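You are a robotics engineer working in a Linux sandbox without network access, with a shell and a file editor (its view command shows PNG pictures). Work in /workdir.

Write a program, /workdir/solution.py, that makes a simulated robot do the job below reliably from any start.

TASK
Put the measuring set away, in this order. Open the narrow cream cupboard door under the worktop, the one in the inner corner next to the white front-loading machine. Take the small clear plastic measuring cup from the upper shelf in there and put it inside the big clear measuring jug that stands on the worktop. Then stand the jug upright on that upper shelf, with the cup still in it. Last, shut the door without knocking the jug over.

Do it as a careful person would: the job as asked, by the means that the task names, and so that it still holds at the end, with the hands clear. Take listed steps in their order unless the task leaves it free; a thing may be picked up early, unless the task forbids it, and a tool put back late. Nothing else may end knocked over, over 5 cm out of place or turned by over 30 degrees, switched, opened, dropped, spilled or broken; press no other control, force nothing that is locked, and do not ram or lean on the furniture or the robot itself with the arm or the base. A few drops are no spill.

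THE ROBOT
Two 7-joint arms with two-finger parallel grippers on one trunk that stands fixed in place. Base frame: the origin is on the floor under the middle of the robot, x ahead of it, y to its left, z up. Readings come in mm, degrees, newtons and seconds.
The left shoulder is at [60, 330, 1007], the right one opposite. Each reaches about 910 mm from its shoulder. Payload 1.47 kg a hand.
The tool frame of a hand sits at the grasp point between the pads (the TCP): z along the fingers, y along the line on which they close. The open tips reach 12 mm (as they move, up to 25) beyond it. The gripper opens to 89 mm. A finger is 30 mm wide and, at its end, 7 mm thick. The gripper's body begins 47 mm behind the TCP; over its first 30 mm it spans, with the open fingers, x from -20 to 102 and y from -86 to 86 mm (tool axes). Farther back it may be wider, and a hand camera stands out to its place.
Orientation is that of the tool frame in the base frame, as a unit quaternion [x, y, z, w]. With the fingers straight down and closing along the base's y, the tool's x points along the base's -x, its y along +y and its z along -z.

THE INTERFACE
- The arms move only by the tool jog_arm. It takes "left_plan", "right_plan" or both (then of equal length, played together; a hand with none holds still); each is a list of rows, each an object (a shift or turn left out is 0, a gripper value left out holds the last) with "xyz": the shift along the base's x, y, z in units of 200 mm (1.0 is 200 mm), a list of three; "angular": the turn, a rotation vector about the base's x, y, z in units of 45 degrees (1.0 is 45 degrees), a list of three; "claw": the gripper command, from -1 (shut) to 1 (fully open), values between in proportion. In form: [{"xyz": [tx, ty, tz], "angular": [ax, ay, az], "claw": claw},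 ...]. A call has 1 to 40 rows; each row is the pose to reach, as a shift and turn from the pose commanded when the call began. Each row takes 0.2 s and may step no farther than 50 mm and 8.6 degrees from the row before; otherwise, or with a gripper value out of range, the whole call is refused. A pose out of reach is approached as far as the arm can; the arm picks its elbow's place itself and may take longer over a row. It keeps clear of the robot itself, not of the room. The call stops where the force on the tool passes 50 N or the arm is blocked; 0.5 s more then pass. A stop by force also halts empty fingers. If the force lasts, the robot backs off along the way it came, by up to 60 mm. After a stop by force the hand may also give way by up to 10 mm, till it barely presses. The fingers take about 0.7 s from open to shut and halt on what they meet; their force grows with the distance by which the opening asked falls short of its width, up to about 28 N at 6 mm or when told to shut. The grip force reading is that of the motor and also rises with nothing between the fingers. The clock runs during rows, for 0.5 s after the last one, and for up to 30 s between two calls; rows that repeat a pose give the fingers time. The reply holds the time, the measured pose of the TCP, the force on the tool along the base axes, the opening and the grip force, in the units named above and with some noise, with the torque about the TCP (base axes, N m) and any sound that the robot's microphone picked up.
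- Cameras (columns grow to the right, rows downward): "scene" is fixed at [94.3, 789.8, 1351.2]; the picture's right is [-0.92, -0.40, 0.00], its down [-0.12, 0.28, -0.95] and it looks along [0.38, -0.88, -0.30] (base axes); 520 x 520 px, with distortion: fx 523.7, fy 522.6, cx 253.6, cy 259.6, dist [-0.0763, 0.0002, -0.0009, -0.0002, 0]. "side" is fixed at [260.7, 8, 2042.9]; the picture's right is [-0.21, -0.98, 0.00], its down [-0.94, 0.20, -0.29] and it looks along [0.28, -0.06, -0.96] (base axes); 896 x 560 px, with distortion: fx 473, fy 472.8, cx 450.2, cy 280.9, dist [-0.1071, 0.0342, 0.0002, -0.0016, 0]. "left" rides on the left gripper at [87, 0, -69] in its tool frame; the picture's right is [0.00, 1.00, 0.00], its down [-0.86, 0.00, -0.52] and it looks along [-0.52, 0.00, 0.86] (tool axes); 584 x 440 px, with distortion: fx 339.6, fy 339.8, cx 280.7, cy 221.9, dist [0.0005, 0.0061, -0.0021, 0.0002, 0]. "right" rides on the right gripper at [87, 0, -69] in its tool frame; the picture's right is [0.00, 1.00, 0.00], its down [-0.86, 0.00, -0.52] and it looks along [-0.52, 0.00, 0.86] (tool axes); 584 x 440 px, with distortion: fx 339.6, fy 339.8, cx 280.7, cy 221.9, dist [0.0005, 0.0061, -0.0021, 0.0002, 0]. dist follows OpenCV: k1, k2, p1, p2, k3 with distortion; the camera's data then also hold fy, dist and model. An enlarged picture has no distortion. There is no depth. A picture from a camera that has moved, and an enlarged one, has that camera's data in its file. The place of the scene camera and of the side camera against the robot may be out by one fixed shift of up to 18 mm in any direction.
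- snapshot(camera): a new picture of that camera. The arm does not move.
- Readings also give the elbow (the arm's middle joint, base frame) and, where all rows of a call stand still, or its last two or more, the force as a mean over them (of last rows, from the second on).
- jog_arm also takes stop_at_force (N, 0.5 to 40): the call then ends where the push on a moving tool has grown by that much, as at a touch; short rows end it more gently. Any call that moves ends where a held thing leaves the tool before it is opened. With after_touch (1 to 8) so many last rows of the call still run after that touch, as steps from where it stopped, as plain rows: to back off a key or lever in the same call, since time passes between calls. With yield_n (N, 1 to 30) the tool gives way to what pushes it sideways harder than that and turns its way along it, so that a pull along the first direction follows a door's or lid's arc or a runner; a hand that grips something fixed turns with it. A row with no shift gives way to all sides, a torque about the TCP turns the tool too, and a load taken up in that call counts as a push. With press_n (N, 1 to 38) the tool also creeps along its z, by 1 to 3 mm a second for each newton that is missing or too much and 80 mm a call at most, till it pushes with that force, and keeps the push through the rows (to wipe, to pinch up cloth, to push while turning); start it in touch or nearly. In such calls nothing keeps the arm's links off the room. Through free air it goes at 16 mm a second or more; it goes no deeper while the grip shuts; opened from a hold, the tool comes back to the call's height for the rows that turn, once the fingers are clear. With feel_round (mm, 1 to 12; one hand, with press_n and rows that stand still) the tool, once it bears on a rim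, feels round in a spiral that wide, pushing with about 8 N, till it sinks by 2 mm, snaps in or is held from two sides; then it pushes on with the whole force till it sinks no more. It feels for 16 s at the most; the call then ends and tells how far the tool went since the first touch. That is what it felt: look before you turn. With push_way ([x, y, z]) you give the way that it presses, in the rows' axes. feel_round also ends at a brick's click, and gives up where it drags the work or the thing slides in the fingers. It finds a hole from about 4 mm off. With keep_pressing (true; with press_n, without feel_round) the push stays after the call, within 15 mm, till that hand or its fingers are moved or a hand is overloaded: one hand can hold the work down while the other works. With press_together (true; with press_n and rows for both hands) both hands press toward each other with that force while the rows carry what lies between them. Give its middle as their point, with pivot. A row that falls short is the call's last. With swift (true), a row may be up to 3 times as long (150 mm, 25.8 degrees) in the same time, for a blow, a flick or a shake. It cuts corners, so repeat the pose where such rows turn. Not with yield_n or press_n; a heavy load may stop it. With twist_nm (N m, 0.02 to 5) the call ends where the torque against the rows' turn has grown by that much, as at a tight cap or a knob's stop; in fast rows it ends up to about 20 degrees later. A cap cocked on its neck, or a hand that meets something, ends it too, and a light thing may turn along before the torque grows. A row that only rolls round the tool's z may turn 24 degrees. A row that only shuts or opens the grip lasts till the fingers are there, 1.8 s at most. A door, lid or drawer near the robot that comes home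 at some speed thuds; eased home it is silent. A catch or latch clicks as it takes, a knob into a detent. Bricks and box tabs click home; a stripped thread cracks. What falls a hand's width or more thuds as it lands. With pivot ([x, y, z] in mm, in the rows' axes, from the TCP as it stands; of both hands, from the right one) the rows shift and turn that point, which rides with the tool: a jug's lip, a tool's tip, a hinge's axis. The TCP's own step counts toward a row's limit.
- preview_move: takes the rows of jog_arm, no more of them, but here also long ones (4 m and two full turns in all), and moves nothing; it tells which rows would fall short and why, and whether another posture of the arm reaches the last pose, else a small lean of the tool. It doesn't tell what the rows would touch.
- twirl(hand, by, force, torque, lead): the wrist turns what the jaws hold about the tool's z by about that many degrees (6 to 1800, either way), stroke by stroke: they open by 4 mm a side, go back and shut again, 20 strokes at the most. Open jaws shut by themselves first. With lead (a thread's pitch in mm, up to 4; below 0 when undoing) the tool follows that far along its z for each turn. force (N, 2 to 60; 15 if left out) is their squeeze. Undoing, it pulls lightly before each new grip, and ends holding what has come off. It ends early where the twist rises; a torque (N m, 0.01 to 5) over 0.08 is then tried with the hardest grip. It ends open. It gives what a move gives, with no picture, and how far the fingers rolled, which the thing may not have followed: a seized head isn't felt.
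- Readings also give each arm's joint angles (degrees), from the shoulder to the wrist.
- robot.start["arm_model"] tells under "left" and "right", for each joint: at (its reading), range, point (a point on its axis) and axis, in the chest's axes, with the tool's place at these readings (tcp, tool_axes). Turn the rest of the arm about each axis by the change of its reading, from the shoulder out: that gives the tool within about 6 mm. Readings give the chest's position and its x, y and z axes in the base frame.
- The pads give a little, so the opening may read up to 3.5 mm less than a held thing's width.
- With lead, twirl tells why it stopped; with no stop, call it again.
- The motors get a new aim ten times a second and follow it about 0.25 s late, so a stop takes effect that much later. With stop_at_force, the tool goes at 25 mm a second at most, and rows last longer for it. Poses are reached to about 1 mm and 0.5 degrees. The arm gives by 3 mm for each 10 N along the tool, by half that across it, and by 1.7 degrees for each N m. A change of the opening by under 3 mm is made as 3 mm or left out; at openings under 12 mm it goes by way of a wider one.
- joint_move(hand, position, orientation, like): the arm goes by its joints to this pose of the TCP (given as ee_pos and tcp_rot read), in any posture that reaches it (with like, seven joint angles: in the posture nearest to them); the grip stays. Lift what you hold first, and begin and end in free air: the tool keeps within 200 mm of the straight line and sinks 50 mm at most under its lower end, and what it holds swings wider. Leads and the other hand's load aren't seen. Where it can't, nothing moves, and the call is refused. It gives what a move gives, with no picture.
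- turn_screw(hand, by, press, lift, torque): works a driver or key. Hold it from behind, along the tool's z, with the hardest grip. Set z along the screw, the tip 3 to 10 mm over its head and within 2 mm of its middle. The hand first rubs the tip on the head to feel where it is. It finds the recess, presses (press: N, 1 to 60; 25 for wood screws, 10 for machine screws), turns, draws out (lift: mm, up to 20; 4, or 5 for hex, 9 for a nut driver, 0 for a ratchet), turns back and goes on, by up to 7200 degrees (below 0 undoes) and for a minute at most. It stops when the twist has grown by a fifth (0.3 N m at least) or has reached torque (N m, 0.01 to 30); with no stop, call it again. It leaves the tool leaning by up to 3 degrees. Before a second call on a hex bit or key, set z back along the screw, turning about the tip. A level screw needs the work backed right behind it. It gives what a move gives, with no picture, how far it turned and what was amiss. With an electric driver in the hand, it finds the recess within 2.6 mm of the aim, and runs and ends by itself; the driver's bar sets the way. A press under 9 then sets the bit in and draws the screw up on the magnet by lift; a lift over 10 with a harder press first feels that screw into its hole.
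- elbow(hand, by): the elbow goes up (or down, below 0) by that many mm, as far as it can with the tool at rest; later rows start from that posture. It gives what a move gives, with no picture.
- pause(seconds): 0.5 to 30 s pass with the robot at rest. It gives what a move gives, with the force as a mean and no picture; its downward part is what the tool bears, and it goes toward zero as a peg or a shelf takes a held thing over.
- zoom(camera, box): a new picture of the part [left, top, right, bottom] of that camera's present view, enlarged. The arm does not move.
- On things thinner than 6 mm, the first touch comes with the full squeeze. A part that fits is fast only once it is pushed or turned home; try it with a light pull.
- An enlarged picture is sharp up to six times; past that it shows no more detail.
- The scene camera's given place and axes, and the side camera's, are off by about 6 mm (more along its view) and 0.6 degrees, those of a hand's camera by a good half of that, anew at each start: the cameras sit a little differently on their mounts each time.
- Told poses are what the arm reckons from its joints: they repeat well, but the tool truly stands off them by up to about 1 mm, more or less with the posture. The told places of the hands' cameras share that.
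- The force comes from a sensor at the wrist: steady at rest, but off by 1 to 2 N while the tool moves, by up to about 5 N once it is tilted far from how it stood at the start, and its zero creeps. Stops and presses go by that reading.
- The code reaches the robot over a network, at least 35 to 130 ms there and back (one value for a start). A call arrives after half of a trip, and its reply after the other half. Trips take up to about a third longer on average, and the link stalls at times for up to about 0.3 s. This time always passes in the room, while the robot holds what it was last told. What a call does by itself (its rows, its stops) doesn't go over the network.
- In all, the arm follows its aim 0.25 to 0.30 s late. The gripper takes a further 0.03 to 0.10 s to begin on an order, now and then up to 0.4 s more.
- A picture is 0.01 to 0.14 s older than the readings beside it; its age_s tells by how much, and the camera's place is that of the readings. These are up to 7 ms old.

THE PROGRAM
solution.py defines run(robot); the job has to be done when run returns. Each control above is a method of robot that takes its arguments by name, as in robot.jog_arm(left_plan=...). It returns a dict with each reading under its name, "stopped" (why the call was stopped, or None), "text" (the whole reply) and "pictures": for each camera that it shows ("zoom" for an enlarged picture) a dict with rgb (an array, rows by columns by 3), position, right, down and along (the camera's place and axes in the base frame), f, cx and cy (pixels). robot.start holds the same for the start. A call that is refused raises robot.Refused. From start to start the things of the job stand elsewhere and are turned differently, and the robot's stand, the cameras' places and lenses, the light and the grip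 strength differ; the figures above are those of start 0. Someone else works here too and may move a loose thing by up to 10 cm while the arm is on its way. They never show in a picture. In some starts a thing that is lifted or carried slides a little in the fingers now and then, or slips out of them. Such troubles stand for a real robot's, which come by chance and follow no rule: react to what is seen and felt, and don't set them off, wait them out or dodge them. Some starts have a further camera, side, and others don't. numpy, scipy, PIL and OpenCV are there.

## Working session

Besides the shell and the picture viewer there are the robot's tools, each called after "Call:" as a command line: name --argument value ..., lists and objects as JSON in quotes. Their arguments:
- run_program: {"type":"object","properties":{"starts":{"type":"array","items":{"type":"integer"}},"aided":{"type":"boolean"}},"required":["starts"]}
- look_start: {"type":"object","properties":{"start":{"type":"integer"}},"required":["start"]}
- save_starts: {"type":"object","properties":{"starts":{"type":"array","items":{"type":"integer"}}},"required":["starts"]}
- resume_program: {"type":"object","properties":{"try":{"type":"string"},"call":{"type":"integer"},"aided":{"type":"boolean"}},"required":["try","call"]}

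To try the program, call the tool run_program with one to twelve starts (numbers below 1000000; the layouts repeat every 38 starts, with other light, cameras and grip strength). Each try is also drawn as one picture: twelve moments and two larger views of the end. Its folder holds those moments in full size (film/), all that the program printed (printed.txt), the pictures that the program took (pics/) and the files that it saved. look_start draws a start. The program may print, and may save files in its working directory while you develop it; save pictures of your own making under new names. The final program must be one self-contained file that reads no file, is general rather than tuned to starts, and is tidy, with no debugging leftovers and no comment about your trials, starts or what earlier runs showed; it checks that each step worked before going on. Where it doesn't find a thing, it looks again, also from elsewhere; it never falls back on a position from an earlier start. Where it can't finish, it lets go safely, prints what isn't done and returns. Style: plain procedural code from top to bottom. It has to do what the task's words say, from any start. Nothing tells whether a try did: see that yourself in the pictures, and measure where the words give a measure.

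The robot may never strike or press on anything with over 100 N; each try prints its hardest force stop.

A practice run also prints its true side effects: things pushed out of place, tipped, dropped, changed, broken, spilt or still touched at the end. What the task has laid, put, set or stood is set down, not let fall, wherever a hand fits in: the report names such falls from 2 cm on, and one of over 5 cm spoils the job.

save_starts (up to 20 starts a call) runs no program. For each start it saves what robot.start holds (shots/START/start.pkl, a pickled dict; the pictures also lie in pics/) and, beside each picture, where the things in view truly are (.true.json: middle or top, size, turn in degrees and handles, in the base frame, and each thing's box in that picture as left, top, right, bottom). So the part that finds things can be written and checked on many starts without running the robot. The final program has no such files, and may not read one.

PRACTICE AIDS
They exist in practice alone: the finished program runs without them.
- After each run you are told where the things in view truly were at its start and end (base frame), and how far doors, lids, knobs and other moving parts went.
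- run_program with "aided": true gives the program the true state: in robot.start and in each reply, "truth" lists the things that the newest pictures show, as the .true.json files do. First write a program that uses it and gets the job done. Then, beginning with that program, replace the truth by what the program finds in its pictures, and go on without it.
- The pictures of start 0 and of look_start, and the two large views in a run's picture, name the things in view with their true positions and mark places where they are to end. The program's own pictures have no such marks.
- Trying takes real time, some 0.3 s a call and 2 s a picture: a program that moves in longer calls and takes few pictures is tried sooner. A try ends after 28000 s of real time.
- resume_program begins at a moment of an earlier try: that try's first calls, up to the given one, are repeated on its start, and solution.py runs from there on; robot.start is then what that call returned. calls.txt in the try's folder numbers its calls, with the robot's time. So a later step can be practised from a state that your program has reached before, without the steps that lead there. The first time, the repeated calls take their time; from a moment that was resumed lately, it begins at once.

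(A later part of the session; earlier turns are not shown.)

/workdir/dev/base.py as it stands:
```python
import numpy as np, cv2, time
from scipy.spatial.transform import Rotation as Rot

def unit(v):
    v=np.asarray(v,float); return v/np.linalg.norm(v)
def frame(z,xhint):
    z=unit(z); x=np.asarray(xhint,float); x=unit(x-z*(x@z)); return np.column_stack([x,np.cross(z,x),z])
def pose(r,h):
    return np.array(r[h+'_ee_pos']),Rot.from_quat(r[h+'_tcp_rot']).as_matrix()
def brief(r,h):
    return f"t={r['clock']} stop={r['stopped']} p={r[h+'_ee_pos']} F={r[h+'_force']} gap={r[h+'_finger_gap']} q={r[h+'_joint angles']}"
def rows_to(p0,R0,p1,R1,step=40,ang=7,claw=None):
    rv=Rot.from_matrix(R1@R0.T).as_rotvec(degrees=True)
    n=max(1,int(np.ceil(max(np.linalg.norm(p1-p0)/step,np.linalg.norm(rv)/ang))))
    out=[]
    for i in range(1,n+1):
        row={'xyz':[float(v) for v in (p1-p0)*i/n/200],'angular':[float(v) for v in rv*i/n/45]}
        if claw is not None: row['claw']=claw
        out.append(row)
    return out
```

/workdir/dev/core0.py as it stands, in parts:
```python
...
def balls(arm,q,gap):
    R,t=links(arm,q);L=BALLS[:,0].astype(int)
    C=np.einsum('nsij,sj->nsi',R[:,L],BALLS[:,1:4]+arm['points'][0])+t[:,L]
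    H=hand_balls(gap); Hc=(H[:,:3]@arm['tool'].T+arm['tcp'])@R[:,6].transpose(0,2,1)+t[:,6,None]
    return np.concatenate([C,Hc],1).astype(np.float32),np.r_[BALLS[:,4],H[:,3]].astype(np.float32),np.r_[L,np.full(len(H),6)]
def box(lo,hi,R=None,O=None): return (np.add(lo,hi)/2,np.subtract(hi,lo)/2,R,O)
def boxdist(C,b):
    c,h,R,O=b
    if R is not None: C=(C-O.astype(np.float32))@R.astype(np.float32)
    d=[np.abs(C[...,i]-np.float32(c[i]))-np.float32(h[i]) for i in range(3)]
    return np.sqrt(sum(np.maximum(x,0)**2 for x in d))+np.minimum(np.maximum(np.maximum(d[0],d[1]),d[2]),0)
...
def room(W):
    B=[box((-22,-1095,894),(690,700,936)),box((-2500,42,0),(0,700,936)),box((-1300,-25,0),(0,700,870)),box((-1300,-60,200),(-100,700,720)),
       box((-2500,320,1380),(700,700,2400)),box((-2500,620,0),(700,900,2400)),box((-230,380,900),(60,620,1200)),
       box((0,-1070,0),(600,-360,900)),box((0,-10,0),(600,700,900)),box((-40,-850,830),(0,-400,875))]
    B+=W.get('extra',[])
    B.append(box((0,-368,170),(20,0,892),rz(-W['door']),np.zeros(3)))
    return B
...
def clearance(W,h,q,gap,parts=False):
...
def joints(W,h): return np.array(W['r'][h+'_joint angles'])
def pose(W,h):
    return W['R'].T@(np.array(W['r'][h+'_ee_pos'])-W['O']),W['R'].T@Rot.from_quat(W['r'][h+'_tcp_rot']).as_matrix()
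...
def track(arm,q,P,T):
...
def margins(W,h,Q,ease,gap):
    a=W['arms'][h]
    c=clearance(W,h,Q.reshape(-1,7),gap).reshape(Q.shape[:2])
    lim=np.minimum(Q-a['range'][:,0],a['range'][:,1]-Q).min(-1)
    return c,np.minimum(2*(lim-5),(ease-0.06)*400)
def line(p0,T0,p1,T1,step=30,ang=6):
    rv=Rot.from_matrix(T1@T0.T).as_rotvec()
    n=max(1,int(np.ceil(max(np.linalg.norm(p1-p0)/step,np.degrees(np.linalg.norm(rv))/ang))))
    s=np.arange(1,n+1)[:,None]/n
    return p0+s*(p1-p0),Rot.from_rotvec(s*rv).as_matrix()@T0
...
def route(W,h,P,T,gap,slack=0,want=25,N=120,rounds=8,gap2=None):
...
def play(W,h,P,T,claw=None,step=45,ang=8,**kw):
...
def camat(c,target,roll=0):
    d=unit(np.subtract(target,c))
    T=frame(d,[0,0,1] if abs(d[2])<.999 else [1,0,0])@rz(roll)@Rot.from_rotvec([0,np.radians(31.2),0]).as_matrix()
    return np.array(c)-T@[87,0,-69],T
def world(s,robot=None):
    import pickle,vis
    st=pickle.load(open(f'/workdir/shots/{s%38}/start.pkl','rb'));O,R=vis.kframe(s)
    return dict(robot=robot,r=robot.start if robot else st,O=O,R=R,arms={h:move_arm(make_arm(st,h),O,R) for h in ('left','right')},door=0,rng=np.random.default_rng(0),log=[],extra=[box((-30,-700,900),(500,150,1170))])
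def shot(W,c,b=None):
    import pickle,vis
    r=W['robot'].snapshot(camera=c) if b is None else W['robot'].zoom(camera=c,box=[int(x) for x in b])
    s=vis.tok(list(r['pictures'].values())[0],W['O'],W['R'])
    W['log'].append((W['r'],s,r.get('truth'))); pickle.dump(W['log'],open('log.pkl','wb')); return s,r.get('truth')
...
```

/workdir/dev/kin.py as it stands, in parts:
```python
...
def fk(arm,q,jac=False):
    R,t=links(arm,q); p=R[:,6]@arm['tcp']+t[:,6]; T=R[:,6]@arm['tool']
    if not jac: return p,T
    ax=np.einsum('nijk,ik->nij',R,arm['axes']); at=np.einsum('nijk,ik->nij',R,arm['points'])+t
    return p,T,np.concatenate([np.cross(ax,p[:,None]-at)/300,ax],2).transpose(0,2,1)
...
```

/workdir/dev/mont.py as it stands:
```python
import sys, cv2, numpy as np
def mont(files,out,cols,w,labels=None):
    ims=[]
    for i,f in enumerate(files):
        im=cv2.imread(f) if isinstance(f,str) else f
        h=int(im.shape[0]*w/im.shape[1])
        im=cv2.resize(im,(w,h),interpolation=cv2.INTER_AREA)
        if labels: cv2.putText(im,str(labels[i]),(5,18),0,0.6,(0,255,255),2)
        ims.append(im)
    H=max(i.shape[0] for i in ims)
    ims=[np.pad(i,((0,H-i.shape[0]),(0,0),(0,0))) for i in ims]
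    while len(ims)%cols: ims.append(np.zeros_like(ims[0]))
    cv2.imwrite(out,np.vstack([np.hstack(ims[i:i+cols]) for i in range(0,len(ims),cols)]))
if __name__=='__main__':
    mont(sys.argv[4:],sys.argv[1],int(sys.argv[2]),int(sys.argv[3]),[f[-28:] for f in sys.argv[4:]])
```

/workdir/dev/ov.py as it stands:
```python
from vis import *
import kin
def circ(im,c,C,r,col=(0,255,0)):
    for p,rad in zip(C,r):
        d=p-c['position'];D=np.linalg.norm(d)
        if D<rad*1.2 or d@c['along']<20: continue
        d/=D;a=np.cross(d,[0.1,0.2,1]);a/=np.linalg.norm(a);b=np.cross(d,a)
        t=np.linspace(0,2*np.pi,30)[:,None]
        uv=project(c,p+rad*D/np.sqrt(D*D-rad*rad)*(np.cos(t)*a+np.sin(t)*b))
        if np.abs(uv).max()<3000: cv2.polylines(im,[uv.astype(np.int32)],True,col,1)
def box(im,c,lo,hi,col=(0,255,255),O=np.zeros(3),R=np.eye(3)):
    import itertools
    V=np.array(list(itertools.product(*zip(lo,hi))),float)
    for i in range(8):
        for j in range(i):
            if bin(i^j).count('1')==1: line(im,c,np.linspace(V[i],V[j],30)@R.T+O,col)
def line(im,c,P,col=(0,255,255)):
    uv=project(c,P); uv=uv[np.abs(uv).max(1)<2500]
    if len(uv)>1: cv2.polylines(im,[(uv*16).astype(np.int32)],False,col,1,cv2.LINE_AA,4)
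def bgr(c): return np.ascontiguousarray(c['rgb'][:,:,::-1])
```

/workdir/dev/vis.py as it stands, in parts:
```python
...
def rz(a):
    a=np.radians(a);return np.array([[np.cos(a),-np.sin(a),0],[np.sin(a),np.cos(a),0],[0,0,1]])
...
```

View /workdir/dev/m1.png

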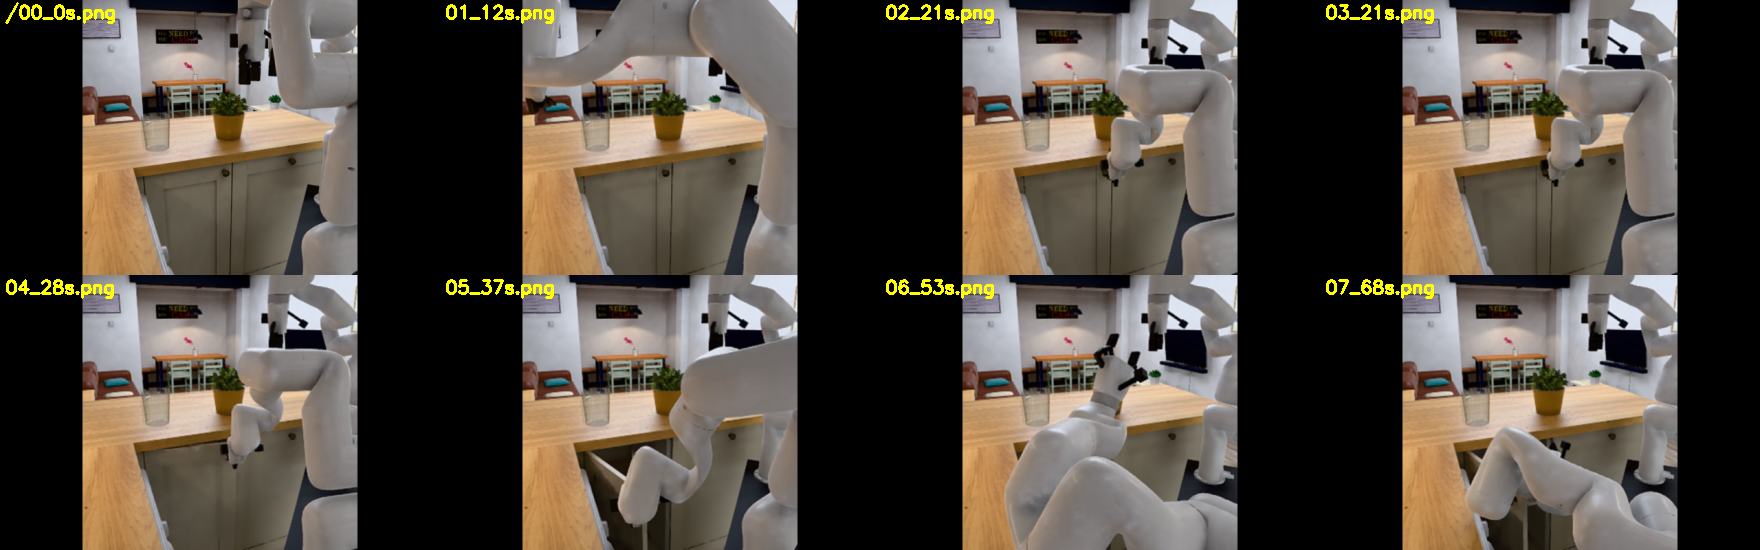

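```bash
cd /workdir/dev && sed -i 's/return \[box((-110,-465,675).*/return [box((-145,-480,675),(172,480,740),R,O),box((-90,-90,0),(90,90,700),R,O),box((-140,-30,700),(-80,30,1600),R,O),box((-150,-100,1520),(0,100,1635),R,O)]/' core0.py && OMP_NUM_THREADS=1 python3 - <<'E'
from core0 import *
np.set_printoptions(precision=0,suppress=True,linewidth=200)
W=world(0);W['door']=71.5;W['extra'].append(box((0,-400,0),(500,0,900)))
W['r']['left_joint angles']=[15.3,-41,-15.3,162,59,42,171]
b=route(W,'left',*[x[None] for x in camat((-240,-260,900),(100,-185,650))],89)
for i in range(24,40):
    C,rad,L=balls(W['arms']['left'],b[4][i],89);D=boxdist(C[0],room(W)[-1])-rad
    print(b[2][i],b[4][i],int(D.min()),L[D.argmin()])
def chk(s,h,q0,q1,o=None):
    W=world(s)
    if q0 is None:q0=joints(W,h)
    if o is not None: W['r'][('left' if h=='right' else 'right')+'_joint angles']=o
    Q=np.linspace(q0,q1,30);p,_=fk(W['arms'][h],Q);d=p[-1]-p[0];t=np.clip((p-p[0])@d/(d@d),0,1)
    print([int(x.min()) for x in clearance(W,h,Q,89,True)][1:],int(np.linalg.norm(p-p[0]-t[:,None]*d,axis=1).max()),int(min(p[0,2],p[-1,2])-p[:,2].min()))
print('rejected')
chk(2,'left',None,[44,-28,-20,113,-91,26,81])
chk(2,'right',None,[107,-57,-59,117,39,65,-171],[97.1, 48.8, -139.6, 97.5, -89.9, -44.7, 175.3])
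chk(2,'right',None,[145,-66,-62,61,8,86,-145],[118.3, 35.4, -138.7, 93.9, -118.1, -27.4, 145.7])
chk(18,'right',[79,28,-140,53,-91,112,-122],[70,28,-143,79,-113,105,-120])
chk(2,'left',[26,26,-5,22,3,132,-156],[0,5,0,90,0,5,0])
chk(2,'right',[159,-29,-122,23,-35,134,-172],[134,-25,-143,98,100,107,-113],[26,26,-5,22,3,132,-156])
print('accepted')
chk(2,'left',None,[118.3, 35.4, -138.7, 93.9, -118.1, -27.4, 145.7])
chk(2,'left',None,[28.1, -16.7, -13.4, 113.9, -119.5, 17.7, 116.7])
chk(0,'left',None,[28.3, -28.3, -10.4, 124.7, -113.5, 20.9, 109.7])
chk(2,'left',[26,26,-5,22,3,132,-156],[0,5,0,90,-90,0,0])
E
```

```text
route left rounds 8 margin 16 want 18 q [ 148.  -78. -122.  148.  160.   84.  116.] [ 148.  -78. -122.  148.  160.   83.  116.]
[-691. -206. 1346.] [ 97. -66. -51. 144.  84. 141. 127.] 273 5
[-697. -192. 1338.] [ 97. -68. -52. 146.  84. 143. 127.] 264 5
[-699. -178. 1332.] [ 98. -70. -54. 147.  84. 145. 127.] 256 5
[-699. -165. 1328.] [ 98. -71. -55. 148.  85. 146. 126.] 249 5
[-694. -151. 1327.] [ 98. -72. -57. 149.  87. 146. 125.] 243 5
[-683. -136. 1329.] [ 98. -73. -59. 149.  90. 146. 124.] 235 5
[-665. -116. 1333.] [ 98. -73. -62. 150.  95. 145. 123.] 227 5
[-636.  -92. 1336.] [ 99. -74. -66. 151. 100. 143. 123.] 218 5
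[-594.  -64. 1335.] [101. -74. -70. 151. 107. 140. 123.] 208 5
[-536.  -34. 1323.] [104. -75. -75. 151. 115. 135. 123.] 184 5
[-462.   -9. 1294.] [108. -75. -81. 151. 123. 130. 122.] 145 5
[-375.    1. 1241.] [113. -75. -88. 151. 132. 123. 122.] 101 5
[-287.  -14. 1161.] [120. -75. -96. 151. 140. 115. 121.] 60 5
[-213.  -63. 1056.] [ 128.  -75. -104.  150.  148.  105.  120.] 36 5
[-171. -144.  934.] [ 137.  -76. -113.  149.  155.   95.  118.] 4 6
[-179. -247.  808.] [ 148.  -78. -122.  148.  160.   84.  116.] 63 6
rejected
[130, 53, 250, 108] 39 0
[197, 127, 231, 96] 28 10
[197, 177, 231, 96] 64 0
[121, 168, 293, 132] 6 0
[178, 243, 254, 61] 80 0
[224, 176, 243, 48] 139 45
accepted
[81, 53, 287, 108] 151 18
[130, 53, 241, 108] 92 0
[136, 82, 211, 111] 82 1
[178, 243, 254, 61] 125 0
```

```bash
cd /workdir/dev && cat > ../solution.py <<'E'
import sys; sys.path.insert(0,'/workdir/dev')
from core0 import *
import vis
def run(robot):
    W=world(0,robot); W['door']=71.5
    if hasattr(robot,'calls') or type(robot).__name__!='Fake':
      for by in (10,30,40,-20,-50,-30):
        e=W['r']['left_elbow'];p,T=pose(W,'left');W['r']=r=robot.elbow(hand='left',by=by)
        print(by,r['clock'],np.subtract(r['left_elbow'],e).round(1),r['left_joint angles'],(pose(W,'left')[0]-p).round(1),[l for l in r['text'].split('\n') if ':' not in l])
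    for c,tg in (((-150,-230,790),(20,-330,760)),((-150,-260,790),(20,-130,740))):
        P,T=line(*pose(W,'left'),*camat(c,tg))
        Q,e=track(W['arms']['left'],joints(W,'left'),P[None],T[None]);print([x.min() for x in margins(W,'left',Q,e,89)])
        play(W,'left',P,T); shot(W,'left')
E
time OMP_NUM_THREADS=1 python3 fake0.py 0 /workdir/runs/010_start0/log.pkl
```

```text
[np.float32(1.6806641), np.float64(20.256806737706768)]
t=91.7 None p=[ -66.3 -279.2  736.1] F=[ 0.5 -1.5 -0.2] gap=88.8 q=[  90.  103.  -49.  100. -141.  109. -122.] []
[np.float32(4.8977776), np.float64(-12.910857581887285)]
t=94.6 None p=[ -76.5 -203.8  728.7] F=[ 0.5 -1.5 -0.2] gap=88.8 q=[  89.   80.  -31.   98. -103.   77. -176.] []
real	0m0.464s
user	0m0.365s
sys	0m0.052s
```

Call:
resume_program --try "010_start0" --call 20 --aided true

```text
start 0: the program ran to its end; ended at 101 s after 10 calls; force stops 0; side effects: none; picture: runs/011_start0/film.png
truly, at the start (base frame, mm): corner cupboard door middle [604.0, -120.0, 530.0], turned to 0.0 degrees (shut 0.0, open 72.0); measuring jug middle [779.0, -139.0, 1008.0], turned 95.0 degrees; potted thyme middle [558.0, -431.0, 1046.0], turned -135.0 degrees
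truly, at the end (base frame, mm): corner cupboard door middle [562.0, 90.0, 530.0], turned to 71.5 degrees (shut 0.0, open 72.0); egg water measure middle [784.0, -228.0, 571.0], turned -175.0 degrees; measuring jug middle [779.0, -139.0, 1008.0], turned 95.0 degrees; tumble dryer programme dial middle [497.0, 244.0, 778.0], turned to -0.0 degrees (shut 0.0, open 300.0); potted thyme middle [558.0, -431.0, 1046.0], turned -135.0 degrees; tumble dryer door middle [473.0, 267.0, 470.0], turned to 0.0 degrees (shut 0.0, open 100.0)
truly, parts that move: corner cupboard door turns from 0 (shut) to 72 (open) degrees: 0 at the start, 0 to 71.5 on the way, 71.5 at the end; tumble dryer programme dial turns from 0 (shut) to 300 (open) degrees: -0 at the start, -0 to -0 on the way, -0 at the end; tumble dryer door turns from 0 (shut) to 100 (open) degrees: 0 at the start, 0 to 0 on the way, 0 at the end
10 90.8 [11.2  0.2 10.1] [89.3, 88.0, -40.7, 106.2, -140.4, 78.1, -141.5] [-0.1  0.4 -0.1] []
30 91.8 [30.9  4.8 26. ] [82.4, 82.4, -35.0, 107.1, -146.5, 83.1, -147.1] [-0.1  0.1  0. ] []
40 92.9 [60.  23.1 36.9] [68.2, 74.3, -23.5, 108.5, -158.6, 90.1, -158.3] [-0.3  0.1 -0.4] []
-20 94.0 [-32.9 -15.2 -19. ] [76.3, 78.4, -30.1, 107.8, -151.9, 86.7, -151.9] [ 0.1 -0.1  0.1] []
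-50 95.1 [-69.2 -13.  -54.1] [91.6, 90.3, -42.7, 105.9, -138.4, 76.3, -139.5] [-0.   0.3  0.1] []
-30 96.2 [-28.9   5.  -31.8] [98.1, 97.2, -48.1, 104.8, -132.3, 69.9, -134.1] [ 0.1 -0.1  0.1] []
[np.float32(-32.811707), np.float64(4.999376708004462)]
t=98.2 None p=[ -66.7 -279.4  735.3] F=[ 1.6 -4.1  0.9] gap=88.8 q=[  93.  105.  -50.  100. -138.  107. -121.] []
[np.float32(3.378624), np.float64(-12.09520939859209)]
t=101.3 None p=[ -74.7 -203.7  730.4] F=[-0.1 -0.1 -0.3] gap=88.8 q=[  94.   84.  -37.   97.  -98.   72. -175.] []
```

```bash
cd /workdir/dev; python3 - <<'E'
from ov import *
from mont import mont
log=pickle.load(open('../runs/011_start0/log.pkl','rb'))
ims=[]
for r,c,t in log:
    c=dict(c);k=1.6;c['rgb']=cv2.resize(c['rgb'],None,fx=k,fy=k,interpolation=cv2.INTER_CUBIC)
    for a in('f','fy'):c[a]*=k
    for a in('cx','cy'):c[a]=(c[a]+.5)*k-.5
    im=cv2.convertScaleAbs(bgr(c),alpha=1.6)
    box(im,c,[20,-351,533],[560,-18,875]);box(im,c,[0,-700,170],[20,-370,892],(0,255,0));box(im,c,[0,-368,170],[20,0,892],(255,0,255),R=rz(-71.5));box(im,c,[-22,-700,896],[300,42,936],(255,255,0))
    ims.append(im)
cv2.imwrite('m1.png',np.hstack(ims))
E
```

```text
(no output)
```

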